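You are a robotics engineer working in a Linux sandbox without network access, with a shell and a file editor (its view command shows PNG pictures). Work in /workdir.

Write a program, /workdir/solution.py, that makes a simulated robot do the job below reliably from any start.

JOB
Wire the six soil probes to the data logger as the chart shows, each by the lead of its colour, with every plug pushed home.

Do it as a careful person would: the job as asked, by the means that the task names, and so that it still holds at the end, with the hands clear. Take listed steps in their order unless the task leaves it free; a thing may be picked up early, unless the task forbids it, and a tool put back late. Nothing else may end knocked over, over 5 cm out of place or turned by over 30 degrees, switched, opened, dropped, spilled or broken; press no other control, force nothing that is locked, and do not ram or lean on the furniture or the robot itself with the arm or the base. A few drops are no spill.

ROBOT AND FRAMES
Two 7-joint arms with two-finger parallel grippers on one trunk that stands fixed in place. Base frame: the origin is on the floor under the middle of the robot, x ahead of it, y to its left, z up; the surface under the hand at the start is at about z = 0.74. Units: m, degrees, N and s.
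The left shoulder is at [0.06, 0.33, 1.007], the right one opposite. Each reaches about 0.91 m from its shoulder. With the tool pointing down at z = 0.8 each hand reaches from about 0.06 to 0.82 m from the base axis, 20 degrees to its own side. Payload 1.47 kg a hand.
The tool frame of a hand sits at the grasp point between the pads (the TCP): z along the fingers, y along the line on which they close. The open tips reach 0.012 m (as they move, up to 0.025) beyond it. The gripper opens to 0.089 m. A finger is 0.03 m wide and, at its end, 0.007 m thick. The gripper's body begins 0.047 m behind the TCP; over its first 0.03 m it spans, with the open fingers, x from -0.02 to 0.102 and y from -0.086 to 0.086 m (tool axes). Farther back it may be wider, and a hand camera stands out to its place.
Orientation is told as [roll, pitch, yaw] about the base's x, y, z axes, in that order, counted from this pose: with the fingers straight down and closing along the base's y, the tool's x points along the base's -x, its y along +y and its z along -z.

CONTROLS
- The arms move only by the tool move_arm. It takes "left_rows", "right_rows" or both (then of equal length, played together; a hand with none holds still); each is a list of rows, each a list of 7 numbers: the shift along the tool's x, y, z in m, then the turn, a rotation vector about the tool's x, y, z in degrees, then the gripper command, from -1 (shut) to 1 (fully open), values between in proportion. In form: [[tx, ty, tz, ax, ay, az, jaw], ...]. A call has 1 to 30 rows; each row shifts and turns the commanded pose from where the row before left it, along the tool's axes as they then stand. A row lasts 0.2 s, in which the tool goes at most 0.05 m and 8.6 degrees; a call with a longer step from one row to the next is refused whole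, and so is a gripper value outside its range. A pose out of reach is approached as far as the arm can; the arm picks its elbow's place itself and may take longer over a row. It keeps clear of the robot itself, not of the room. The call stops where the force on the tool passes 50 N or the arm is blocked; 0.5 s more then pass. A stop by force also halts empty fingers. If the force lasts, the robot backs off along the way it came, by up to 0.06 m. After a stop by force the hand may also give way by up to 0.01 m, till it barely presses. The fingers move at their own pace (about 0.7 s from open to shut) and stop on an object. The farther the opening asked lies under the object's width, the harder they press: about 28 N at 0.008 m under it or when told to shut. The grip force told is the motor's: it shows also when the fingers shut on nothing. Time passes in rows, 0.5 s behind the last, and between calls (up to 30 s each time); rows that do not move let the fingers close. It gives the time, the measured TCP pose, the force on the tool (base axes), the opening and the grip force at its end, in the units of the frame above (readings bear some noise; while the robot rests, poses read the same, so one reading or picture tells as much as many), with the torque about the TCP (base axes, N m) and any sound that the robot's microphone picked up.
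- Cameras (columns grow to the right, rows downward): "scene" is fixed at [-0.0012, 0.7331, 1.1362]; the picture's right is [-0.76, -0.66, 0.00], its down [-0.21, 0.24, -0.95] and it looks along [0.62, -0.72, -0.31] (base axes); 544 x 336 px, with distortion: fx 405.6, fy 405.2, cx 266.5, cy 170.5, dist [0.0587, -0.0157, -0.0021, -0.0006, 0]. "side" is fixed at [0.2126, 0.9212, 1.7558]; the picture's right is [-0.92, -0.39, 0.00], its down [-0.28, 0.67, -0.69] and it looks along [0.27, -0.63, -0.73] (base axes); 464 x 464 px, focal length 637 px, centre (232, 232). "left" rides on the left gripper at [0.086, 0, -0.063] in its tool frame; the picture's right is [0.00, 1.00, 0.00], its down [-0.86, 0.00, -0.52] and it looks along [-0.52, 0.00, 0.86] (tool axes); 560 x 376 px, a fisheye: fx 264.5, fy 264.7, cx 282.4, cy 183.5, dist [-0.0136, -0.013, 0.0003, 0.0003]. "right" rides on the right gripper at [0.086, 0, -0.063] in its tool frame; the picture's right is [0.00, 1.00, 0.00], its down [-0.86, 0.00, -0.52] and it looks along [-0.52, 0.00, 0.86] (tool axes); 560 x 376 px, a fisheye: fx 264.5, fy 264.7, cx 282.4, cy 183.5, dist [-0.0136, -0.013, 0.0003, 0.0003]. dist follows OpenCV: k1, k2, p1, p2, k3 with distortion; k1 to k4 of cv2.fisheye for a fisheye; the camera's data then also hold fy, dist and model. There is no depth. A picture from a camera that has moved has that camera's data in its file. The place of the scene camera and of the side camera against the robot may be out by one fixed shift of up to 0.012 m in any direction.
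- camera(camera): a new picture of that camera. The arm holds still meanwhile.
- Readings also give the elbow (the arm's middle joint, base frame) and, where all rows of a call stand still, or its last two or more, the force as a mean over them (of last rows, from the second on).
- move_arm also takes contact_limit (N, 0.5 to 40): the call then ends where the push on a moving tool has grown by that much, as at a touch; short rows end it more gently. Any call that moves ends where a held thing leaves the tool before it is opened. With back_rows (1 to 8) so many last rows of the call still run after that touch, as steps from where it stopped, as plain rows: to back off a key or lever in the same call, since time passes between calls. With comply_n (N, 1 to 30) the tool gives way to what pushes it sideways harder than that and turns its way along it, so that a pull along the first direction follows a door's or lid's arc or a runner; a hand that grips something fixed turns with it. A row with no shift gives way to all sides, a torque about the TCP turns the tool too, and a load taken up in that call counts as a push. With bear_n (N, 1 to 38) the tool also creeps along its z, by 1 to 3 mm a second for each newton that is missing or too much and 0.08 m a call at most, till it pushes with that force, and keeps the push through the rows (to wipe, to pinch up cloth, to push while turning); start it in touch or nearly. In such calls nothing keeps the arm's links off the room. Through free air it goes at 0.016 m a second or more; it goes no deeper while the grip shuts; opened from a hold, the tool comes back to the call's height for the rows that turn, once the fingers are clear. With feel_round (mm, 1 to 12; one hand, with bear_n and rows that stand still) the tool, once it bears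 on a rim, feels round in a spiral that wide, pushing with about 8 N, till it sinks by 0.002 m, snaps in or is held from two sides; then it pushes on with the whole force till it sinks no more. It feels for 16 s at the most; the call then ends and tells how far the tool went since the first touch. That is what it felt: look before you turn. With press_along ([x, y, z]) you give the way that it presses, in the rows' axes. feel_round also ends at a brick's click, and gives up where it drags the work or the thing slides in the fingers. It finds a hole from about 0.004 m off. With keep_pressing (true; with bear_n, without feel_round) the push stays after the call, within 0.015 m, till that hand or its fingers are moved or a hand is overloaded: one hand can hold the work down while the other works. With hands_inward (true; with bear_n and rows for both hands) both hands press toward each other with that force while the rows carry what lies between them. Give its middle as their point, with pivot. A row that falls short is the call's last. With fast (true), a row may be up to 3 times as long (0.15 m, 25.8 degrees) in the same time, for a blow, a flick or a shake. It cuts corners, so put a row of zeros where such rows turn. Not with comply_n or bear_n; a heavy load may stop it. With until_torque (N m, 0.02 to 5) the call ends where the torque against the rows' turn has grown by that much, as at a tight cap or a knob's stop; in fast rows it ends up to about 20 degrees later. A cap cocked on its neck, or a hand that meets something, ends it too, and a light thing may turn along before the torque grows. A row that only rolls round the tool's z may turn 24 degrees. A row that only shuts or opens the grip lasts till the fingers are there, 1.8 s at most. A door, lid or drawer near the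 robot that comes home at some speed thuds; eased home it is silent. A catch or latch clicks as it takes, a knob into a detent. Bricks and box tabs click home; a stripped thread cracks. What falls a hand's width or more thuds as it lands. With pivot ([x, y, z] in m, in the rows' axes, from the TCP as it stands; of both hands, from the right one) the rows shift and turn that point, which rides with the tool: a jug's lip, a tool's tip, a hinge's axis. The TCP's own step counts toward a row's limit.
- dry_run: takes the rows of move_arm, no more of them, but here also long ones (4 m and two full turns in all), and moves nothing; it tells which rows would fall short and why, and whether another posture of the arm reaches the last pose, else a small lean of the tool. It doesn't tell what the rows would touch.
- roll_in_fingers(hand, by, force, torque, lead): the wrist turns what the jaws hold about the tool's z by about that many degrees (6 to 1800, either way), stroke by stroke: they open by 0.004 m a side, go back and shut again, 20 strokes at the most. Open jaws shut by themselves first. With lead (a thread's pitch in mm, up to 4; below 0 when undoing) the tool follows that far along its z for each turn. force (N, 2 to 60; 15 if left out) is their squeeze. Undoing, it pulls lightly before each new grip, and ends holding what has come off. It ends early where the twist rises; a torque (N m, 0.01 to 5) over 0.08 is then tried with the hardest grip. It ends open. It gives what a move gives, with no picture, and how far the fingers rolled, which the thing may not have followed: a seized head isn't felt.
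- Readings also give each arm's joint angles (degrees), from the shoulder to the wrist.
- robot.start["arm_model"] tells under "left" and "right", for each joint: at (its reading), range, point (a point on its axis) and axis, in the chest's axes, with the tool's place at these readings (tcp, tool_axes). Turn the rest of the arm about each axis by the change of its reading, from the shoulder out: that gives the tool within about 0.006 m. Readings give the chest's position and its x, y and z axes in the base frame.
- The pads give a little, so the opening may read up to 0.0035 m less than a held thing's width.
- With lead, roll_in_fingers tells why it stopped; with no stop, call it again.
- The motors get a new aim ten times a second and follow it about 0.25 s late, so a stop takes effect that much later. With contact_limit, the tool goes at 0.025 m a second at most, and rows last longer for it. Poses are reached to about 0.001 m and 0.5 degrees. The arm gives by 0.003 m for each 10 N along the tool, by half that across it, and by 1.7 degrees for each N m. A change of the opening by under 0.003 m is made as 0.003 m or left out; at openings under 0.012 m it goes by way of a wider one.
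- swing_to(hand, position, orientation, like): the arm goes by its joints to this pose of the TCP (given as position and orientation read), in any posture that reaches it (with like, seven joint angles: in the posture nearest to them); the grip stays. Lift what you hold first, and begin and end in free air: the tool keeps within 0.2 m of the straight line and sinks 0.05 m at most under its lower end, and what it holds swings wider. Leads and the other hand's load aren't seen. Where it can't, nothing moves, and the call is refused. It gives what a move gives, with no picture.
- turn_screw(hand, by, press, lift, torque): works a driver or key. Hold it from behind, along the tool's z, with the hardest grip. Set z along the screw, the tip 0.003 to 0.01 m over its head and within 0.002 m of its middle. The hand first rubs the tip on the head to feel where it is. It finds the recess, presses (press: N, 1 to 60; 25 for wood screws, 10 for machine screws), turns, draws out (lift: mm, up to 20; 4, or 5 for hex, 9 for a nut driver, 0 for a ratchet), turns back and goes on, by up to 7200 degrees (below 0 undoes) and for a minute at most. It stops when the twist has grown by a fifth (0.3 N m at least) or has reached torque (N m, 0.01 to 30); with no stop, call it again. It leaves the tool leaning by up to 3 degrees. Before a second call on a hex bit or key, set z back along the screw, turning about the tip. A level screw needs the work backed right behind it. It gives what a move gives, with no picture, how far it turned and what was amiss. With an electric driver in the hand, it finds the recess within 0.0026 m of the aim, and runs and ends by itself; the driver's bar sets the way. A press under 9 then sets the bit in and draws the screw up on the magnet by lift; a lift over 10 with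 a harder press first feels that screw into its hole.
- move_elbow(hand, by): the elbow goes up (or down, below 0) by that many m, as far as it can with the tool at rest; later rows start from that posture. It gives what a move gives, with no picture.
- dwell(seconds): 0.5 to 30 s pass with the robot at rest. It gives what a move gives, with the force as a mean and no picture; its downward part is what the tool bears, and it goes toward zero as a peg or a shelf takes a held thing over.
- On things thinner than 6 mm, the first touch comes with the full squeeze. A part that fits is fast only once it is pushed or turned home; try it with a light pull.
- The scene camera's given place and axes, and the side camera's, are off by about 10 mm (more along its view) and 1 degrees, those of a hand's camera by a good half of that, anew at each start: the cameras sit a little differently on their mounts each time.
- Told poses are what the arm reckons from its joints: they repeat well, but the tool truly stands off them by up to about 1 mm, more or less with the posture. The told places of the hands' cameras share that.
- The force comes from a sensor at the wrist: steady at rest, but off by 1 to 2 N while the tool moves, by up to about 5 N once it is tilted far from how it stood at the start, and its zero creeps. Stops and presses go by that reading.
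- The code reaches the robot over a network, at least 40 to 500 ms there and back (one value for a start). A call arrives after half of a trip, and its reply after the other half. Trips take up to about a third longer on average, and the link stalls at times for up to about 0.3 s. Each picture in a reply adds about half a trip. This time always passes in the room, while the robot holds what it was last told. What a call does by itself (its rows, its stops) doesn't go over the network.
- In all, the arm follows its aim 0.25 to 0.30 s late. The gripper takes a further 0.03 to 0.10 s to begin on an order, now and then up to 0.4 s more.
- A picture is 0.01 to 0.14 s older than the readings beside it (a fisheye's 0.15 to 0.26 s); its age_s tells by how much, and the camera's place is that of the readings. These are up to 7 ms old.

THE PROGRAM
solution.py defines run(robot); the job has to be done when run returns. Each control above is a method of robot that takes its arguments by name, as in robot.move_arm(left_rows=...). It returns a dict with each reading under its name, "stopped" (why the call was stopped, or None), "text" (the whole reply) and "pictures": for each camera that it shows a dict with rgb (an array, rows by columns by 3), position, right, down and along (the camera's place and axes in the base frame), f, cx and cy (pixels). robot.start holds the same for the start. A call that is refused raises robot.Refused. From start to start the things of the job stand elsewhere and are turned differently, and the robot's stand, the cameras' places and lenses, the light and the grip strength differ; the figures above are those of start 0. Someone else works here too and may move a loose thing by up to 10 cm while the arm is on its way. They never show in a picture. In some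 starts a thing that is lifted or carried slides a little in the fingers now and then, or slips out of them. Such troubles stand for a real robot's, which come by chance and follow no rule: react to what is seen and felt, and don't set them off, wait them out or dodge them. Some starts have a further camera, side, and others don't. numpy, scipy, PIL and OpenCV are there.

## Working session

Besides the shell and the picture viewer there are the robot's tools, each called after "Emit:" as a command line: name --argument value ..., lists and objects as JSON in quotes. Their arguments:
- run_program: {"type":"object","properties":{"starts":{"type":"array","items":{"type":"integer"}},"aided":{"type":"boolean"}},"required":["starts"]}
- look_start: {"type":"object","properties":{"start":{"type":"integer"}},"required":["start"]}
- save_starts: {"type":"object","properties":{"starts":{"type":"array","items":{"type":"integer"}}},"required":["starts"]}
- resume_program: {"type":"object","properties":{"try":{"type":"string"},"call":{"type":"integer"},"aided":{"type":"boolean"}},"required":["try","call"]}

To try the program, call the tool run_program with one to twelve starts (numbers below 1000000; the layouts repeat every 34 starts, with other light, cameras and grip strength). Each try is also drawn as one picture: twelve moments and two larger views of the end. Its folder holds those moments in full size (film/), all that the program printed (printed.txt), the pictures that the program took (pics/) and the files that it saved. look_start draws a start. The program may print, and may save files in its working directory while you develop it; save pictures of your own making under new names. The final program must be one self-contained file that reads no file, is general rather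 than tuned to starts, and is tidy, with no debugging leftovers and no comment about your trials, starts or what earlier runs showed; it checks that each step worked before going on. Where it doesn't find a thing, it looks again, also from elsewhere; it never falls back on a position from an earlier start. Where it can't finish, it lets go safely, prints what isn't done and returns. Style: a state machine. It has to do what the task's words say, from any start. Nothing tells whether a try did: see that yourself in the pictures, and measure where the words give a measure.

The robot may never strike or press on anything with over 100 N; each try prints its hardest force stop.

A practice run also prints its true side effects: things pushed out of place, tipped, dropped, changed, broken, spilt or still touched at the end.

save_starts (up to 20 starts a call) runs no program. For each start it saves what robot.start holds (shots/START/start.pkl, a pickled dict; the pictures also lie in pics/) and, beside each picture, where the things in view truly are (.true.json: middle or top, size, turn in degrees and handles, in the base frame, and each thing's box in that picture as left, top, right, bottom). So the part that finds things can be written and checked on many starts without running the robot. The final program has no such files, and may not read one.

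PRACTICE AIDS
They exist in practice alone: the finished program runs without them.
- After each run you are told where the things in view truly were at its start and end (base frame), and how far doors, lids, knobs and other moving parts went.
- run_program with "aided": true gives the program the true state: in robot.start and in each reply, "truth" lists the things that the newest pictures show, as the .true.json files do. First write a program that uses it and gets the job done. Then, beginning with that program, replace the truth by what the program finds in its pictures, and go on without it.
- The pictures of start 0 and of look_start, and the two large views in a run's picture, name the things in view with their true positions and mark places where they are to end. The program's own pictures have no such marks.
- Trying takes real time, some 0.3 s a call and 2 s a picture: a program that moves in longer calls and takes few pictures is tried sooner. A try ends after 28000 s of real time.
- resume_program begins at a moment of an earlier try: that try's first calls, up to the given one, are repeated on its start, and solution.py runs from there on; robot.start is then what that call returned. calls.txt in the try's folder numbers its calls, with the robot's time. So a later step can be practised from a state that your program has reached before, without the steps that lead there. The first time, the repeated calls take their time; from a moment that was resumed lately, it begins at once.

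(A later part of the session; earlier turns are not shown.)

```bash
cd /workdir && cat src/p5_arm.py src/p4_chart.py
```

```text
# ---------------------------------------------------------------- the arms

FULL_GAP = 0.0888
TRAVEL_Z = 0.93
TO_AND_FRO = np.array([1, 1, -1, -1, -1, -1, 1, 1]) / 2


@dataclass(frozen=True)
class Posture:
    """A side for the elbow: its swivel, the span that counts as this side, and joint angles in degrees."""
    swivel: float
    span: tuple
    joints: tuple


ELBOW_IN = Posture(-60 * DEG, (-85 * DEG, -42 * DEG), (106, 52, -98, 106, 50, 86))
ELBOW_UP = {  # the right elbow never goes outward, as the wall is close on that side
    "right": Posture(-25 * DEG, (-42 * DEG, -14 * DEG), (107, 18, -83, 110, 19, 68)),
    "left": Posture(10 * DEG, (-6 * DEG, 35 * DEG), (25, 5, 5, 111, 0, 66)),
}


class Kinematics:
    """Where the elbow and the wrist stand for a pose of the tool.

    The swivel tells the elbow's place round the line from shoulder to wrist: 0 is on top, below 0 inward.
    """

    def __init__(self, start, hand):
        model = start["arm_model"][hand]
        points, axes = np.array(model["point"]), unit(np.array(model["axis"]))
        self.side = 1 if hand == "left" else -1
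        self.shoulder = points[0] + start["chest position"]
        self.upper_arm, self.forearm = norm(points[3] - points[0]), norm(points[4] - points[3])
        self.crank = np.arccos(abs(unit(points[4] - points[3]) @ axes[4]))
        self.hand_length = abs((model["tcp"] - points[4]) @ axes[6])
        self.hand_offset = norm(np.cross(model["tcp"] - points[4], axes[6]))

    def azimuth(self, place):
        return np.arctan2(place[1] - self.shoulder[1], place[0] - self.shoulder[0])

    def solve(self, place, axes, swivel):
        """The last joint's angle, the distance from shoulder to wrist, and the elbow's place."""
        fingers = axes[:, 2]
        top = place - self.hand_length * fingers - self.shoulder
        offset = unit(top)
        for _ in range(8):
            wrist = top - self.hand_offset * offset
            line, stretch = unit(wrist), norm(wrist)
            outward = unit(np.array([-line[1], line[0], 0]))
            bulge = np.cos(swivel) * np.cross(line, outward) + np.sin(swivel) * self.side * outward
            bend = np.arccos(np.clip((stretch ** 2 + self.forearm ** 2 - self.upper_arm ** 2)
                                     / (2 * stretch * self.forearm), -1, 1))
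            ahead = np.cos(bend + self.crank) * line - np.sin(bend + self.crank) * bulge
            offset = unit(ahead - (ahead @ fingers) * fingers)
        elbow = self.shoulder + wrist - self.forearm * (np.cos(bend) * line - np.sin(bend) * bulge)
        return -self.side * np.arctan2(offset @ axes[:, 1], -offset @ axes[:, 0]) % (2 * np.pi) - np.pi, stretch, elbow

    def within_reach(self, place, axes):
        """The place, drawn in toward the shoulder as far as it takes to get there with ease."""
        inward = unit(at_height(self.shoulder - place, 0))
        while self.solve(place, axes, 0)[1] > 0.6:
            place = place + 0.01 * inward
        return place

    def whole_turns(self, start, start_joint, goal, goal_joint):
        """The whole turns that the wrist's stop adds to the short way from one pose to another."""
        short_way = wrap(attitude_angles(goal[1])[0] - attitude_angles(start[1])[0])
        sweep = self.azimuth(goal[0]) - self.azimuth(start[0])
        return round((self.side * (goal_joint - start_joint) + sweep - short_way) / (2 * np.pi))


class Arm:
    """One arm with its gripper and camera. `readings` is shared by both arms and kept up to date."""

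    def __init__(self, robot, hand, readings):
        self.robot, self.hand, self.readings = robot, hand, readings
        self.model = Kinematics(robot.start, hand)
        self.side = self.model.side
        self.jaw = 1.0
        self.mount, self.grey = np.zeros(6), np.zeros(3)
        self.heard = ""
        self.aim = self.pose  # the commanded pose; the measured one scatters round it

    def _read(self, name):
        return np.array(self.readings[f"{self.hand}_{name}"], float)

    @property
    def place(self):
        return self._read("position")

    @property
    def axes(self):
        return Rotation.from_euler("xyz", self._read("orientation"), degrees=True).as_matrix() @ FINGERS_DOWN

    @property
    def pose(self):
        return self.place, self.axes

    @property
    def joints(self):
        return np.radians(self._read("joint angles"))

    @property
    def swivel(self):
        pose, elbow = self.pose, self._read("elbow")
        return min(np.arange(-100, 90, 5) * DEG, key=lambda swivel: norm(self.model.solve(*pose, swivel)[2] - elbow))

    @property
    def force(self):
        return self._read("contact_force")

    @property
    def torque(self):
        return self._read("wrist_torque")

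    @property
    def gap(self):
        return float(self._read("finger_gap"))

    def _call(self, control, **arguments):
        """Returns whether the control ran to its end."""
        try:
            reply = control(**arguments)
        except self.robot.Refused as refusal:
            raise Trouble(f"the {self.hand} arm refused a move ({refusal})") from refusal
        self.readings.update(reply)
        self.heard += "".join(line for line in reply["text"].splitlines() if line.startswith("heard"))
        return not reply["stopped"]

    def play(self, steps, rest=0, **options):
        """Runs steps (shift and turn in the tool's axes), then rests. False if it was stopped."""
        rows = [[*map(float, step), self.jaw] for step in [*steps, *np.zeros((rest, 6))]]
        ended = all(self._call(self.robot.move_arm, **{f"{self.hand}_rows": rows[i:i + 30]}, **options)
                    for i in range(0, len(rows), 30))
        place, axes = self.aim
        for step in steps:
            place, axes = place + axes @ step[:3], axes @ Rotation.from_rotvec(step[3:], degrees=True).as_matrix()
        trust = 0.25 if ended and self.is_at(place, axes, 0.002) else 1.0
        turn = Rotation.from_matrix(self.axes @ axes.T).as_rotvec()
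        self.aim = place + trust * (self.place - place), Rotation.from_rotvec(trust * turn).as_matrix() @ axes
        return ended

    def steps(self, *poses, stride=0.04, turns=0):
        """Steps through the poses. Each turn goes the short way, the first plus so many whole turns."""
        place, angles, steps = self.aim[0], attitude_angles(self.aim[1]), []
        for goal, axes in poses:
            change = wrap(attitude_angles(axes) - angles) + [2 * np.pi * turns, 0, 0]
            count = int(max(1, np.ceil(norm(goal - place) / stride), np.ceil(np.abs(change).sum() / (8.4 * DEG))))
            for i in range(count):
                before, after = (attitude(*(angles + change * k / count)) for k in (i, i + 1))
                steps.append([*(goal - place) @ before / count,
                              *Rotation.from_matrix(before.T @ after).as_rotvec(degrees=True)])
            place, angles, turns = goal, angles + change, 0
        return steps

    def angle_to(self, axes):
        return Rotation.from_matrix(self.axes.T @ axes).magnitude()

    def is_at(self, place, axes, within=0.006):
        return norm(self.place - place) < within and self.angle_to(axes) < 3 * DEG

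    def move(self, *poses, stride=0.04, turns=0, rest=0, **options):
        """Goes through the poses and checks that it got to the last."""
        if not self.play(self.steps(*poses, stride=stride, turns=turns), rest, **options):
            raise Trouble(f"the {self.hand} arm was stopped on its way")
        if not self.is_at(*poses[-1]):
            self.play(self.steps(poses[-1], stride=stride), rest, **options)
        if not self.is_at(*poses[-1]):
            raise Trouble(f"the {self.hand} arm fell short of its goal")

    def feel_toward(self, place, force, stride):
        """Creeps toward a place. Returns whether it touched something on the way."""
        return not self.play(self.steps((place, self.aim[1]), stride=stride), contact_limit=force)

    def shift(self, by, **options):
        self.move((self.aim[0] + by, self.aim[1]), **options)

    def press(self, along, force, **options):
        """Pushes along a direction with a force, as told by the sensor."""
        self.play(options.pop("steps", []), bear_n=float(force), press_along=(along @ self.axes).tolist(), **options)
        self.aim = self.pose

    def twist(self, point, along, force, swing, shift, turn):
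        """Pushes along a line through the point while it swings to and fro about that line.

        Meanwhile the point also makes the shift and the turn. The swing and the turn are in degrees.
        """
        axes, count = self.axes, len(TO_AND_FRO)
        steps = [[*shift / count @ axes, *(share * swing * along + turn / count) @ axes] for share in TO_AND_FRO]
        self.press(along, force, steps=steps, pivot=((point - self.place) @ axes).tolist())

    def set_gap(self, gap):
        self.jaw = 2 * gap / FULL_GAP - 1
        self.play([], rest=1)

    def rise(self):
        if self.place[2] < TRAVEL_Z - 0.02:
            self.move((self.model.within_reach(at_height(self.place, TRAVEL_Z), self.axes), self.axes))

    def travel(self, place, axes, rest=0):
        """Takes the empty hand to a pose in free air, turning the way that its wrist allows."""
        self.rise()
        self.move((place, axes), turns=self.turns_to(place, axes, self.swivel), rest=rest)

    def turns_to(self, place, axes, swivel):
        last_joint = self.model.solve(place, axes, swivel)[0]
        return self.model.whole_turns(self.pose, self.joints[6], (place, axes), last_joint)

    def take_posture(self, posture, last_joint):
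        """Swings the empty hand to a place in free air where the elbow can change sides."""
        self.rise()
        place = np.array([0.48, 0.08 * self.side, 0.98])
        last_joint = np.clip(last_joint, -135 * DEG, 135 * DEG)
        turn = last_joint - self.model.solve(place, attitude(0), posture.swivel)[0]
        axes, like = attitude(self.side * turn), [*posture.joints, last_joint / DEG]
        orientation = Rotation.from_matrix(axes @ FINGERS_DOWN).as_euler("xyz", degrees=True)
        if not self._call(self.robot.swing_to, hand=self.hand, position=place.tolist(),
                          orientation=orientation.tolist(), like=[float(angle) for angle in like]):
            self.aim = self.pose
            raise Trouble(f"the {self.hand} arm was stopped in a swing")
        self.aim = place, axes

    def adopt(self, posture, place, axes):
        """Puts the elbow on the posture's side, unless it is there, for work at this pose."""
        if not posture.span[0] <= self.swivel <= posture.span[1]:
            self.take_posture(posture, self.model.solve(place, axes, posture.swivel)[0])

    def park(self, place):
        """Takes the empty hand out of the other's way. The right elbow goes inward, away from the wall."""
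        axes = attitude(self.model.azimuth(place) - self.side * np.sign(self.joints[6]) * 45 * DEG)
        if self.hand == "right":
            self.adopt(ELBOW_IN, place, axes)
        self.travel(place, axes)

    def look(self):
        return View(self.robot.camera(camera=self.hand)["pictures"][self.hand], self.hand, self.mount, self.grey)


# ---------------------------------------------------------------- the chart

@dataclass
class Socket:
    """A socket by its box and its number on that box, and the colour of the lead that belongs in it."""
    box: int
    number: int
    colour: str
    done: bool = False  # a plug is in it, and stays there
    home: bool = False


def chart_rows(view, logger):
    """Guesses at the two ends of each colour's bar on the chart, and at the step from row to row.

    The white bar hardly shows, so there is one guess for each row that is left for it.
    """
    step = 0.001
    points = grid(at_height(logger.middle + 0.13 * logger.inward, TABLE_Z), heading(-np.pi / 2),
                  -heading(0, 60 * DEG), np.arange(-0.32, 0.32, step), np.arange(-0.4, -0.04, step))
    maps, bars = colour_maps(view, points, step), {}
    for colour in [name for name in HUES if name != "white"]:
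        mask = cv2.morphologyEx((maps[colour] > 0.7).astype(np.uint8), cv2.MORPH_OPEN, np.ones((7, 25), np.uint8))
        mask = cv2.morphologyEx(mask, cv2.MORPH_CLOSE, np.ones((1, 75), np.uint8))
        _, labels, sizes, _ = cv2.connectedComponentsWithStats(mask)
        for label, (left, _, width, height, area) in enumerate(sizes):
            if 150 < width < 270 and 10 < area / width < 30 and height < 45:
                rows, columns = np.nonzero(labels == label)
                ends = np.array([left, left + width - 1])
                bars[colour] = points[np.polyval(np.polyfit(columns, rows, 1), ends).round().astype(int), ends]
    if len(bars) < len(HUES) - 1:
        return []
    ends = np.array(list(bars.values()))
    drops = ends[:, :, 2].mean(1).max() - ends[:, :, 2].mean(1)
    numbers = np.round(drops / np.median(np.diff(np.sort(drops)))).astype(int)
    pitch, top = np.polyfit(numbers, ends.reshape(-1, 6), 1).reshape(2, 2, 3)
    free = [n for n in range(numbers.max() - 5, 6) if n not in numbers]
    return [({**bars, "white": top + n * pitch}, pitch) for n in free]


def glyph_match(view, centre, right, down, box, number):
    """How much the sign at a place on the chart looks like the label over a socket."""
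    cell = np.arange(-0.017, 0.017, FACE_STEP)
    sign = view.sample(grid(centre, right, down, cell, cell)).mean(2)
    return likeness(-sign if box.kind == "logger" else sign, box.labels[number]).max()


def read_chart(views, boxes):
    """The twelve sockets with their colours, or None where the views don't tell them for sure.

    The letters and digits on the chart are matched with the labels over the sockets.
    """
    places = [[(b, n) for b, box in enumerate(boxes) for n in range(len(box.sockets)) if box.kind == kind]
              for kind in ("planter", "logger")]

    def match_table(view, bars, pitch):
        table = np.zeros((2, len(HUES), 6))
        for side, row, column in np.ndindex(table.shape):
            left, right = bars[list(HUES)[row]]
            b, n = places[side][column]
            table[side, row, column] = glyph_match(
                view, left + (right - left) * (-0.185, 1.19)[side], (right - left) / 0.19,
                pitch[side] / 0.025, boxes[b], n)
        return table

    tables = []
    for view in views:
        guesses = [match_table(view, *guess) for guess in chart_rows(view, boxes[LOGGER])]
        if guesses:
            tables.append(max(guesses, key=lambda table: table.max(2).sum()))
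    sockets = []
    for side, table in zip(places, np.max(tables, 0) if tables else []):
        rows, columns = linear_sum_assignment(table, maximize=True)
        if np.sum((table.argmax(1) != columns) | (table[rows, columns] < 0.65)) > 1:
            return None
        sockets += [Socket(*side[column], colour) for colour, column in zip(HUES, columns)]
    return sockets or None
```

```bash
cd /workdir && cat src/p1_geometry.py src/p2_sockets.py
```

```text
"""Wires six soil probes to a data logger as the chart behind the logger shows.

The hand cameras find the sockets, the chart and the plugs. A state machine then takes one plug
after the other from the table, feels it into its socket and pushes it home.
Lengths are in metres and angles in radians, unless they are said to be in degrees.
"""
from collections import Counter
from dataclasses import dataclass, field, replace
from enum import Enum, auto

import cv2
import numpy as np
from scipy.ndimage import maximum_filter
from scipy.optimize import least_squares, linear_sum_assignment
from scipy.spatial.transform import Rotation
from scipy.special import expit

UP = np.array([0.0, 0.0, 1.0])
DEG = np.pi / 180
HANDS = ("right", "left")
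FINGERS_DOWN = np.diag([-1.0, 1.0, -1.0])


class Trouble(Exception):
    """A step did not work."""


# ---------------------------------------------------------------- geometry

def wrap(angle):
    return (angle + np.pi) % (2 * np.pi) - np.pi


def norm(v):
    return np.linalg.norm(v, axis=-1)


def unit(v):
    return v / norm(v)[..., None]


def heading(yaw, rise=0.0):
    return np.array([np.cos(yaw) * np.cos(rise), np.sin(yaw) * np.cos(rise), np.sin(rise)])


def at_height(point, z):
    return np.array([point[0], point[1], z])


def grid(origin, right, down, columns, rows):
    return origin + columns[None, :, None] * right + rows[:, None, None] * down


def attitude(yaw, lean=0.0, roll=0.0):
    """Tool axes: the fingers lean toward the heading, and the whole is rolled about the heading."""
    return Rotation.from_euler("ZXY", [yaw, roll, -lean]).as_matrix() @ FINGERS_DOWN


def attitude_angles(axes):
    yaw, roll, pitch = Rotation.from_matrix(axes @ FINGERS_DOWN).as_euler("ZXY")
    return np.array([yaw, -pitch, roll])


class View:
    """A picture of a fisheye hand camera, with the camera's place."""

    def __init__(self, picture, hand, mount, grey=None):
        self.hand, self.grey = hand, grey
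        self.rgb = np.asarray(picture["rgb"])
        self.focal = np.array([picture["f"], picture.get("fy", picture["f"])])
        self.centre = np.array([picture["cx"], picture["cy"]])
        self.dist = np.array(picture["dist"], float)
        self.told_place = np.array(picture["position"], float)
        self.told_axes = np.column_stack([picture["right"], picture["down"], picture["along"]])
        self.remount(mount)

    def remount(self, mount):
        """Corrects the told place by a shift and a turn in the camera's own axes."""
        self.place = self.told_place + self.told_axes @ mount[:3]
        self.axes = self.told_axes @ Rotation.from_rotvec(mount[3:]).as_matrix()

    def _bent(self, angle):
        return angle * np.polyval([*self.dist[3::-1], 1.0], angle ** 2)

    def pixel(self, points):
        local = (points - self.place) @ self.axes
        radius = norm(local[..., :2]) + 1e-12
        scale = self._bent(np.arctan2(radius, local[..., 2])) / radius
        return local[..., :2] * scale[..., None] * self.focal + self.centre

    def ray(self, pixels):
        offset = (pixels - self.centre) / self.focal
        radius = angle = norm(offset) + 1e-12
        for _ in range(6):
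            angle = angle + radius - self._bent(angle)
        sideways = offset * (np.sin(angle) / radius)[..., None]
        return np.concatenate([sideways, np.cos(angle)[..., None]], -1) @ self.axes.T

    def shows(self, points, margin=6):
        pixels = self.pixel(points)
        inside = (pixels > margin) & (pixels < np.array(self.rgb.shape[1::-1]) - margin)
        return inside.all(-1) & (norm((pixels - self.centre) / self.focal) < 1.0)

    def sample(self, points, image=None):
        pixels = self.pixel(points).astype(np.float32)
        image = self.rgb if image is None else image
        return cv2.remap(image.astype(np.float32), pixels[..., 0], pixels[..., 1], cv2.INTER_LINEAR)


# ---------------------------------------------------------------- the logger and the planters

TABLE_Z = 0.74
SOCKET_HEIGHT = 0.045
LABEL_HEIGHT = 0.022  # over the socket
FACE_STEP = 0.0005
LOGGER = 1  # the boxes are listed from left to right


@dataclass
class Box:
    """The logger or a planter: its socket row's middle, and the yaw of the way into the sockets."""
    kind: str
    middle: np.ndarray
    yaw: float
    labels: list = field(default_factory=list)

    SHAPES = {  # sockets, their pitch, and the width, depth and height
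        "logger": (6, 0.045, 0.285, 0.11, 0.088),
        "planter": (3, 0.070, 0.200, 0.11, 0.114),
    }

    @property
    def inward(self):
        return heading(self.yaw)

    @property
    def across(self):
        return heading(self.yaw - np.pi / 2)

    @property
    def sockets(self):
        count, pitch = self.SHAPES[self.kind][:2]
        return self.middle + np.outer((np.arange(count) - (count - 1) / 2) * pitch, self.across)

    @property
    def marks(self):
        """The sockets, then their labels."""
        return np.vstack([self.sockets, self.sockets + LABEL_HEIGHT * UP])

    def moved(self, change):
        return replace(self, middle=self.middle + change[:3], yaw=self.yaw + change[3])

    def face(self, centre, half):
        """A square grid of points on the face."""
        span = np.arange(-round(half / FACE_STEP), round(half / FACE_STEP) + 1) * FACE_STEP
        return grid(centre, self.across, -UP, span, span)

    def distance(self, points):
        """How far the points are from the box; below zero inside it."""
        size = np.array(self.SHAPES[self.kind][2:])
        centre = self.middle + self.inward * size[1] / 2 + UP * (size[2] / 2 - SOCKET_HEIGHT)
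        beyond = np.abs((points - centre) @ np.column_stack([self.across, self.inward, UP])) - size / 2
        return norm(np.maximum(beyond, 0)) + np.minimum(beyond.max(-1), 0)


def likeness(image, model):
    match = cv2.matchTemplate(image.astype(np.float32), model.astype(np.float32), cv2.TM_CCOEFF_NORMED)
    return np.pad(np.nan_to_num(match), len(model) // 2)


def ring_likeness(patch, kind, step):
    """How much each place of a head-on picture of a box's face looks like a socket's ring."""
    half = round(0.0105 / step)
    radius = np.hypot(*np.mgrid[-half:half + 1, -half:half + 1]) * step
    ring, hole = (expit((r - radius) / 0.0007) for r in (0.008, 0.0026))
    if kind == "logger":
        image, model = patch.mean(2) / (patch.mean() + 1), ring - hole
    else:
        log = np.log(patch + 8)
        image = np.dstack([log[..., 0] - log[..., 2], 0.6 * log[..., 0]])
        model = np.dstack([ring - 0.6 * hole, -0.2 * ring - 0.6 * hole])
    return likeness(image, model)


def find_boxes(view, kind):
    """All boxes of a kind whose whole socket row is in view, the clearest first."""
    z = TABLE_Z + SOCKET_HEIGHT
    rings = []
    for x in np.arange(view.place[0] + 0.1, 0.88, 0.04):
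        points = grid(np.array([x, view.place[1], z]), heading(-np.pi / 2), -UP,
                      np.arange(-0.5, 0.5, 0.001), np.arange(-0.04, 0.04, 0.001))
        match = ring_likeness(view.sample(points), kind, 0.001)
        for peak in zip(*np.nonzero((match > 0.62) & (match == maximum_filter(match, 9)))):
            ray = points[peak] - view.place
            place = view.place + ray * (z - view.place[2]) / ray[2]
            if abs(place[0] - x) < 0.03:
                rings.append((match[peak], place))
    scores, places = [], []
    for score, place in sorted(rings, key=lambda ring: -ring[0]):
        if all(norm(place - other) > 0.008 for other in places):
            scores.append(score)
            places.append(place)
    count, pitch = Box.SHAPES[kind][:2]
    found = []
    for first in places:
        for last in places:
            span = last - first
            yaw = np.arctan2(span[0], -span[1])
            if abs(norm(span) / (pitch * (count - 1)) - 1) < 0.1 and abs(yaw) < 45 * DEG:
                misses = norm(np.linspace(first, last, count)[:, None] - np.array(places))
                if misses.min(1).max() < 0.006:
                    found.append((np.take(scores, misses.argmin(1)).mean(), Box(kind, (first + last) / 2, yaw)))
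    return [box for _, box in sorted(found, key=lambda entry: -entry[0])]


def find_mark(view, box, place, reach, label=None):
    """The pixel of the socket ring, or of the given label, within reach of its expected place, or None."""
    ray = place - view.place
    if not view.shows(place) or unit(ray) @ box.inward < 0.4 or norm(ray) > 0.6:
        return None
    points = box.face(place, reach + 0.0125)
    patch = view.sample(points)
    match = ring_likeness(patch, box.kind, FACE_STEP) if label is None else likeness(patch.mean(2), label)
    i, j = np.unravel_index(match.argmax(), match.shape)
    if match[i, j] < (0.72 if label is None else 0.82) or match[i - 1:i + 2, j - 1:j + 2].min() <= 0:
        return None
    down, right = ((a - c) / (2 * (a - 2 * b + c) - 1e-9)
                   for a, b, c in (match[i - 1:i + 2, j], match[i, j - 1:j + 2]))
    return view.pixel(points[i, j] + FACE_STEP * (right * box.across - down * UP))


def find_marks(view, box, reach, filled=()):
    """The numbers and the pixels of those of the box's marks that the view shows."""
    models = [None] * len(box.sockets) + box.labels
    pixels = [None if i in filled else find_mark(view, box, place, reach, model)
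              for i, (place, model) in enumerate(zip(box.marks, models))]
    seen = [i for i, pixel in enumerate(pixels) if pixel is not None]
    return seen, np.array([pixels[i] for i in seen]).reshape(-1, 2)


def learn_labels(views, box):
    """Pictures of the labels over the sockets, which stay in sight when the sockets are filled."""
    labels = []
    for socket in box.sockets:
        patches = [view.sample(box.face(socket + LABEL_HEIGHT * UP, 0.012)).mean(2)
                   for view in views if find_mark(view, box, socket, 0.002) is not None]
        if not patches:
            raise Trouble(f"a socket of a {box.kind} is not in sight")
        labels.append(np.median([(patch - patch.mean()) / (patch.std() + 1) for patch in patches], 0))
    return labels


def track_box(view, box, filled):
    """The box where the view shows it, if that is near where it was. Else None."""
    change = np.zeros(3)

    def moved(change):
        return box.moved(np.insert(change, 2, 0))

    def misses(change):
        return view.pixel(moved(change).marks[seen]) - pixels

    for reach in (0.014, 0.004):
        seen, pixels = find_marks(view, moved(change), reach, filled)
        if not seen:
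            return None
        change = least_squares(lambda x: np.r_[misses(x).ravel() / 0.4, x / [0.005, 0.005, 0.01]],
                               change, loss="soft_l1", x_scale=0.001).x
    sure = len(seen) > 1 or norm(change[:2]) < 0.003
    return moved(change) if sure and np.median(norm(misses(change))) < 1.5 else None


def search_box(view, box):
    """The box at the place round about where its row of labels fits best."""
    best, found = 0, box
    offsets = np.round((box.sockets - box.middle) @ box.across * 1000).astype(int)
    sideways = np.arange(-0.27, 0.27, 0.001)
    for ahead in np.arange(-0.12, 0.121, 0.005):
        for turn in np.arange(-30, 31, 6) * DEG:
            guess = box.moved([*ahead * box.inward, turn])
            strip = view.sample(grid(guess.middle + LABEL_HEIGHT * UP, guess.across, -UP, sideways,
                                     np.arange(-0.015, 0.0151, 0.001))).mean(2)
            match = sum(np.roll(likeness(strip, label[::2, ::2]).max(0), -offset)
                        for label, offset in zip(box.labels, offsets))
            if match.max() > best:
                best, found = match.max(), guess.moved([*sideways[match.argmax()] * guess.across, 0])
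    return found


def calibrate(views, boxes):
    """Fits the boxes' places and the cameras' mounts to all views.

    Returns the boxes, the mounts by hand, and for each view the misses of its rings in pixels.
    """
    def unpack(x):
        mounts = dict(zip(HANDS, x[:12].reshape(2, 6)))
        for view in views:
            view.remount(mounts[view.hand])
        return [box.moved(change) for box, change in zip(boxes, x[12:].reshape(-1, 4))], mounts

    def misses(x):
        sockets = [box.sockets for box in unpack(x)[0]]
        return [np.vstack([view.pixel(row[seen]) - pixels for row, (seen, pixels) in zip(sockets, found)])
                for view, found in zip(views, rings)]

    def residuals(x):
        return np.r_[np.vstack(misses(x)).ravel() / 0.4, x[:12] / np.tile(np.repeat([0.006, 0.012], 3), 2),
                     x[12:] / 0.05]

    x = np.zeros(12 + 4 * len(boxes))
    for reach in (0.016, 0.006, 0.003):
        fitted = unpack(x)[0]
        rings = [[find_marks(view, box, reach) for box in fitted] for view in views]
        x = least_squares(residuals, x, loss="cauchy", x_scale=0.001).x
    return *unpack(x), [norm(miss) for miss in misses(x)]
```

```bash
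cd /workdir && cat src/p3_plugs.py src/dev_wrap.py sl.py ed.py
```

```text
# ---------------------------------------------------------------- the plugs

BARREL_RADIUS = 0.0065
BARREL_HALF = 0.014
BOOT_LENGTH = 0.010
PIN_LENGTH = 0.014
PLUG_PROFILE = np.array([  # along the plug, and its radius there
    [-0.02, 0.0045], [-0.01, 0.007], [-0.003, 0.007], [0.003, 0.007], [0.01, 0.007], [0.02, 0.003], [0.026, 0.003]])
PLUG_SPAN = np.arange(-52, 53, 2)  # millimetres from the barrel's middle toward the pin
PLUG_SPACING = 0.011  # two plugs can't lie closer than this
MAP_STEP = 0.0015
HUES = {  # log(red / green) and log(blue / green), counted from the grey of the table
    "red": (0.86, -0.07), "yellow": (0.10, -0.82), "green": (-0.57, -0.46),
    "blue": (-0.45, 0.57), "purple": (0.45, 0.75), "white": (0.0, 0.0),
}


@dataclass
class Plug:
    """The middle of a plug's barrel and the way that its pin points."""
    colour: str
    middle: np.ndarray
    yaw: float
    rise: float = 0.0
    score: float = 0.0
    clutter: np.ndarray = field(default_factory=lambda: np.zeros(len(PLUG_SPAN)))  # how much other leads are in the way

    @property
    def axis(self):
        return heading(self.yaw, self.rise)

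    @property
    def tip(self):
        return self.middle + self.axis * (BARREL_HALF + PIN_LENGTH)

    def distance(self, points):
        """How far the points are from the plug's boot, barrel and pin."""
        spine = self.middle + np.outer(PLUG_PROFILE[:, 0], self.axis)
        return (norm(points[..., None, :] - spine) - PLUG_PROFILE[:, 1]).min(-1)

    def moved(self, change):
        """Shifted forward, to the left and up, then turned by a yaw and a rise."""
        shift = np.column_stack([heading(self.yaw), heading(self.yaw + np.pi / 2), UP]) @ change[:3]
        return replace(self, middle=self.middle + shift, yaw=wrap(self.yaw + change[3]), rise=self.rise + change[4])

    def seen_from(self, place, frame):
        """The plug in the frame that has this origin and these axes."""
        x, y, z = self.axis @ frame
        return replace(self, middle=(self.middle - place) @ frame, yaw=np.arctan2(y, x), rise=np.arcsin(z))

    def outline(self, eye, rays, blur):
        """How far each ray meets the plug's colour (barrel and cable), and how far its black boot."""
        slope = rays @ self.axis
        steep = np.sqrt(1 - slope ** 2)
        offset = self.middle - eye
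        nearest = (slope * (rays @ offset) - offset @ self.axis) / steep ** 2
        miss = np.abs(np.cross(rays, self.axis) @ offset) / steep

        def meets(start, end, radius):
            inside = np.sqrt(np.maximum(radius ** 2 - miss ** 2, 0)) * np.abs(slope)
            return (expit((radius - miss) / blur) * expit(((nearest - start) * steep + inside) / blur)
                    * expit(((end - nearest) * steep + inside) / blur))

        back = -BARREL_HALF - BOOT_LENGTH
        barrel = meets(-BARREL_HALF, BARREL_HALF, BARREL_RADIUS)
        boot = meets(back, -BARREL_HALF, np.interp(nearest, [back, -BARREL_HALF], [0.003, 0.0045]))
        cable = meets(back - 0.02, back, 0.002)
        from_behind = slope > 0
        boot = boot * (1 - np.where(from_behind, cable, barrel))
        return np.maximum(barrel, cable) * (1 - boot), boot


def disc(diameter, step):
    size = 2 * round(diameter / step / 2) + 1
    return cv2.getStructuringElement(cv2.MORPH_ELLIPSE, (size, size))


def ramp(values, low, high):
    return np.clip((values - low) / (high - low), 0, 1).astype(np.float32)


def table_grid(boxes):
    """Points over the table in front of the boxes, as high as the axis of a lying plug."""
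    middle = boxes[LOGGER].middle - (SOCKET_HEIGHT - BARREL_RADIUS) * UP
    return grid(middle, heading(0), heading(np.pi / 2), np.arange(-0.33, 0.06, MAP_STEP), np.arange(-0.54, 0.54, MAP_STEP))


def open_table(view, points, boxes):
    """Which points the view shows steeply enough, and with no box in the way."""
    back = view.place - points
    visible = view.shows(points) & (unit(back)[..., 2] > 0.55)
    for box in boxes:
        for height in np.arange(0, 0.14, 0.025):
            visible &= box.distance(points + back * height / back[..., 2:]) > 0.004
    return visible


def colour_maps(view, points, step):
    """For a level grid of points: how far each shows each lead's colour, and the black of a boot."""
    log = (np.log(view.sample(points) + 6) - view.grey).astype(np.float32)
    red, blue = log[..., 0] - log[..., 1], log[..., 2] - log[..., 1]
    maps = {}
    for colour, (hue_red, hue_blue) in HUES.items():
        strength = hue_red ** 2 + hue_blue ** 2
        if strength:
            along, aside = red * hue_red + blue * hue_blue, red * hue_blue - blue * hue_red
            maps[colour] = ramp((along - np.abs(aside)) / strength, 0.1, 0.7)
    light = cv2.GaussianBlur(log.mean(2), (0, 0), 0.0005 / step)
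    around = cv2.medianBlur((50 * np.clip(light + 3, 0, 5)).astype(np.uint8), len(disc(0.04, step))) / 50 - 3
    maps["white"] = (ramp(cv2.morphologyEx(light, cv2.MORPH_TOPHAT, disc(0.021, step)), 0.06, 0.25)
                     * ramp(light - around, 0.02, 0.14) * ramp(np.hypot(red, blue), 0.4, 0.25))
    dark = cv2.morphologyEx(log.max(2), cv2.MORPH_BLACKHAT, disc(0.017, step))
    maps["black"] = ramp(dark, 0.3, 1.1) * ramp(np.hypot(red, blue), 0.9, 0.4)
    return maps


def distinct(plugs):
    """The best seen of the plugs that stand for the same thing, the best first."""
    kept = []
    for plug in sorted(plugs, key=lambda plug: -plug.score):
        if all(norm(plug.middle - other.middle) > PLUG_SPACING for other in kept):
            kept.append(plug)
    return kept


def find_plugs(maps, points, step, colour):
    """The plugs of a colour in the maps of a grid whose columns follow x and whose rows follow y."""
    own, others = maps[colour], sum(maps[name] for name in HUES if name != colour)
    rows, columns = np.nonzero(cv2.GaussianBlur(own, (0, 0), 0.003 / step) > 0.6)
    yaws = np.arange(0, 2 * np.pi, 10 * DEG)

    def samples(image, along, aside, places=np.s_[:], turns=np.s_[:]):
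        """For each place and yaw: a map at these millimetres along and beside the plug."""
        offsets = np.multiply.outer(np.exp(1j * yaws[turns]), np.add.outer(along, 1j * np.array(aside))) / (1000 * step)
        spots = np.round(np.add.outer((columns + 1j * rows)[places], offsets))
        return image[np.clip(spots.imag.astype(int), 0, points.shape[0] - 1),
                     np.clip(spots.real.astype(int), 0, points.shape[1] - 1)]

    def share(image, along, aside):
        return samples(image, along, aside).mean((-2, -1))

    def clutter(place, turn):
        over, beside = (samples(others, PLUG_SPAN, aside, place, turn).mean(-1)
                        for aside in ([-2, 0, 2], [-17, -13, -9, 9, 13, 17]))
        return ramp(over, 0.5, 0.8) + 0.12 * beside

    barrel = share(own, np.linspace(-12, 12, 7), [-4, 0, 4])
    spill = (share(own, np.linspace(-12, 12, 5), [-11, 11]) + share(own, [-21, 21], [-5, 5])) / 2
    boot = 0.4 + 0.5 * ramp(share(maps["black"], [-22, -20, -18], [-1.5, 1.5]), 0.1, 0.7)
    scores = barrel * (1 - spill) * (boot + 0.1 * share(own, [-29, -33], [0]))
    return distinct([Plug(colour, points[rows[i], columns[i]], wrap(yaws[k]), 0.0, scores[i, k], clutter(i, k))
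                     for i, k in enumerate(scores.argmax(1)) if scores[i, k] > 0.5])


def fit_plug(views, plug, leeway):
    """Fits the plug's outline to the views. `leeway` is how far off it may be, as in Plug.moved.

    The score of the result is the share of the expected colour and black that the views show.
    """
    step, patches = 0.0006, []
    for view in views:
        points = grid(plug.middle, plug.axis, heading(plug.yaw + np.pi / 2),
                      np.arange(-0.05, 0.04, step), np.arange(-0.025, 0.025, step))
        maps, window = colour_maps(view, points, step), np.s_[21:-9, 20:-20]
        blur = 0.6 * norm(plug.middle - view.place) / view.focal[0]
        patches.append((view.place, unit(points[window] - view.place), blur,
                        np.array([maps[plug.colour][window], maps["black"][window]])))

    def compare(change):
        return [(np.array(plug.moved(change).outline(*sight)), seen) for *sight, seen in patches]

    def residuals(change):
        return np.r_[np.concatenate([(drawn - seen).ravel() for drawn, seen in compare(change)]), 2 * change / leeway]

    change = least_squares(residuals, np.zeros(5), x_scale=[0.001] * 3 + [0.05] * 2, ftol=1e-4, max_nfev=25).x
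    shares = [(drawn * seen).sum((1, 2)) / (drawn ** 2).sum((1, 2)) for drawn, seen in compare(change)]
    return replace(plug.moved(change), score=float(np.min(np.array(shares) @ [0.7, 0.3])))




# DEV ONLY
import pickle as _pickle, time as _time, contextlib as _ctx, traceback as _tb, sys as _sys
class _Logged:
    def __init__(s, robot):
        s._r = robot; s.start = robot.start; s.Refused = robot.Refused; s.log = []; s._keep('start', {}, robot.start)
    def _keep(s, name, k, r):
        c = dict(r); c['pictures'] = {h: {a: (cv2.imencode('.png', np.ascontiguousarray(b))[1] if a == 'rgb' else b) for a, b in p.items()} for h, p in (r.get('pictures') or {}).items() if h in HANDS}
        s.log.append((name, k, c))
    def __getattr__(s, name):
        f = getattr(s._r, name)
        def call(**k):
            try: r = f(**k)
            except s._r.Refused as e:
                s.log.append((name, k, str(e))); print(f'  #{len(s.log)-1} {name} REFUSED {e}'); raise
            s._keep(name, k, r); n = len(s.log) - 1
            h = k.get('hand') or ('left' if 'left_rows' in k else 'right')
            if name == 'camera': print(f'  #{n} camera {k["camera"]}')
            elif name == 'dry_run': print(f'  #{n} dry', r['text'][:300].replace('\n', ' | '))
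            else:
                extra = [l[:60] for l in r['text'].split('\n') if not l.startswith(('left_', 'right_', 'chest', 'time_s')) and 'joints allow' not in l]
                print(f'  #{n} {name[:5]} {h[0]} {len(k.get(h+"_rows", []))}', r[h+'_position'], r[h+'_orientation'], 'q', np.round(r[h+'_joint angles']).astype(int).tolist(), 'F', r[h+'_contact_force'], 'gap', r[h+'_finger_gap'], 't', r['time_s'], '>> ' + ' | '.join(extra) if extra else '')
            return r
        return call
import os as _os, zlib as _zlib, io as _io
class _P(_pickle.Pickler):
    def persistent_id(s, o):
        if isinstance(o, _Logged): return 'robot'
        if isinstance(o, dict) and 'left_position' in o: return 'readings'
        if isinstance(o, np.ndarray) and o.dtype == float and o.ndim == 3 and o.shape[1] > 200: return ('points', o[0, 0].copy(), o.shape)
        if isinstance(o, State): return ('state', o.name)
        if isinstance(o, type) and o.__module__ == Job.__module__: return ('class', o.__name__)
class _U(_pickle.Unpickler):
    def persistent_load(s, p):
        if p == 'robot': return s.robot
        if p == 'readings': return s.readings
        if p[0] == 'state': return State[p[1]]
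        if p[0] == 'class': return globals()[p[1]]
        return grid(p[1], heading(0), heading(np.pi / 2), np.arange(p[2][1]) * MAP_STEP, np.arange(p[2][0]) * MAP_STEP)
def _snap(job, state):
    _os.makedirs('snap', exist_ok=True); b = _io.BytesIO(); _P(b).dump((job, state, list((k, v) for k, v in job.arm.readings.items() if k != 'pictures')))
    open(f'snap/{len(job.arm.robot.log) - 1}.pkl', 'wb').write(_zlib.compress(b.getvalue(), 1))
def _unsnap(robot, run, call):
    u = _U(_io.BytesIO(_zlib.decompress(open(f'/workdir/runs/{run}/snap/{call}.pkl', 'rb').read()))); u.robot = robot; u.readings = {}
    job, state, items = u.load(); u.readings.update(items); return job, state
_step = Job.step
def _logged_step(s, state):
    r = s.route; t = _time.process_time(); np.set_printoptions(precision=4, suppress=True, linewidth=200)
    d = ''
    if state.name in ('LOOK', 'GRIP', 'RAKE') and r:
        p = r.plug; d = f"{p.colour} {p.middle} yaw {p.yaw/DEG:.0f} sc {p.score:.2f} c {r.cost:.2f} > {r.socket.box}.{r.socket.number} {r.arm.hand} sw {r.posture.swivel/DEG:.0f} grip {r.grip and tuple(vars(r.grip).values())} roll {r.twist and str(r.twist.roll)+'/'+str(r.twist.swing)}" + ('' if r.spot is None else f" spot {r.spot.middle} {r.spot.yaw/DEG:.0f}")
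    if state.name == 'PLAN': d = ' '.join(f'[{b.middle[0]:.4f} {b.middle[1]:.4f} {b.middle[2]:.4f} {b.yaw/DEG:.1f}]' for b in s.bench.boxes)
    print(' ==', state.name, d, f'(cpu {t:.0f})')
    _snap(s, state)
    return _step(s, state)
Job.step = _logged_step
_run = run
if 'RESUME' in globals():
    def _run(robot):
        job, state = _unsnap(robot, *RESUME[:2]); robot.log += [robot.log[0]] * RESUME[1]; n = 0
        while state is not State.END and n < RESUME[2]: state = job.step(state); n += 1
def run(robot):
    r = _Logged(robot); t = _time.time()
    with open('out.txt', 'w', buffering=1) as f, _ctx.redirect_stdout(f):
        try: _run(r)
        except Exception: _tb.print_exc(file=f)
    _pickle.dump(r.log, open('log.pkl', 'wb'))
    L = [l for l in open('out.txt') if not l.startswith(' ')]
    print(''.join(l for l in L if not l.startswith('Not done'))[-400:], sum(l.startswith('Not done') for l in L), 'not done', len(r.log), 'calls', round(_time.time() - t), 's')
import sys,re,glob
run=sys.argv[1]; a=int(sys.argv[2]) if len(sys.argv)>2 else 0; b=int(sys.argv[3]) if len(sys.argv)>3 else 99999
n=0; last=None; push=[]; line=''
def flush():
    global line
    if line: print(line)
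    line=''
for l in open(sorted(glob.glob(f'/workdir/runs/{run}'))[-1]+'/out.txt'):
    m=re.match(r'  #(\d+)',l)
    if m:
        n=int(m.group(1))
        if a<=n<=b and 'left the t' in l: line+=' SLIP'
        if a<=n<=b and 'snap' in l: line+=' SNAP'
        continue
    l=re.sub(r' +',' ',re.sub(r' \(cpu.*','',l.rstrip()))
    if l.startswith(' == PLAN'):
        v=[[float(x) for x in g.split()] for g in re.findall(r'\[(.*?)\]',l)]
        if last is None: last=v; print('boxes',[(round(x[0],3),round(x[1],3),x[3]) for x in v])
        for i,(p,q) in enumerate(zip(last,v)):
            if abs(p[0]-q[0])+abs(p[1]-q[1])>0.002 or abs(p[3]-q[3])>1:
                if a<=n<=b: line+=f' BOX{i} {1000*(q[0]-p[0]):+.0f} {1000*(q[1]-p[1]):+.0f} {q[3]-p[3]:+.1f}'
                last[i]=q
        continue
    if not a<=n<=b: continue
    if l.startswith((' == GRIP',' == RAKE')):
        flush(); m=re.match(r' == (\w+) (\w+) \[ ?(\S+) (\S+) \S+ ?\] yaw (\S+) sc (\S+) c (\S+) > (\S+) (\w)\w+ sw (\S+) grip (.*?) roll (\S+)( spot)?',l); g=m.groups()
        line=f"{n} {g[1]} {float(g[2]):.3f},{float(g[3]):.3f},{g[4]} c{g[6]} >{g[7]} {g[8]}{g[9]} {g[10].replace(' ','') if g[0]=='GRIP' else 'RAKE'}"+(f' r{g[11]}' if g[11] not in ('0','None','0/12') else '')+(' relay' if g[12] else '')
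    elif l.startswith(' depth'): line+=f' d{float(l.split()[1])*1000:.1f}'+('' if len(l.split())<5 else f'({max(float(l.split()[2]),float(l.split()[3])):.1f}|{float(l.split()[4]):.0f})')
    elif l.startswith(' push'): line+=f' {float(l.split()[2]):.1f}'
    elif l.startswith(' moved'): line+=f' MOVED{float(l.split()[1])*1000:.0f}'+('' if len(l.split())<3 or l.split()[2]=='None' else f'@{float(l.split()[2])*1000:.1f}')
    elif l.startswith((' == SEARCH',' == INSPECT',' == FINISH')): line+=' '+l.split()[1]
    elif not l.startswith(' '): line+=f' !{n} '+l[:70]
flush()
def sub(f,a,b,n=1):
    f='/workdir/src/'+f; s=open(f).read(); assert s.count(a)==n,(f,a,s.count(a)); open(f,'w').write(s.replace(a,b))
def between(f,a,b,new):
    f='/workdir/src/'+f; s=open(f).read(); assert s.count(a)==1,(f,a,s.count(a)); i=s.index(a); j=s.index(b,i+1) if b else len(s); open(f,'w').write(s[:i]+new+s[j:])
```

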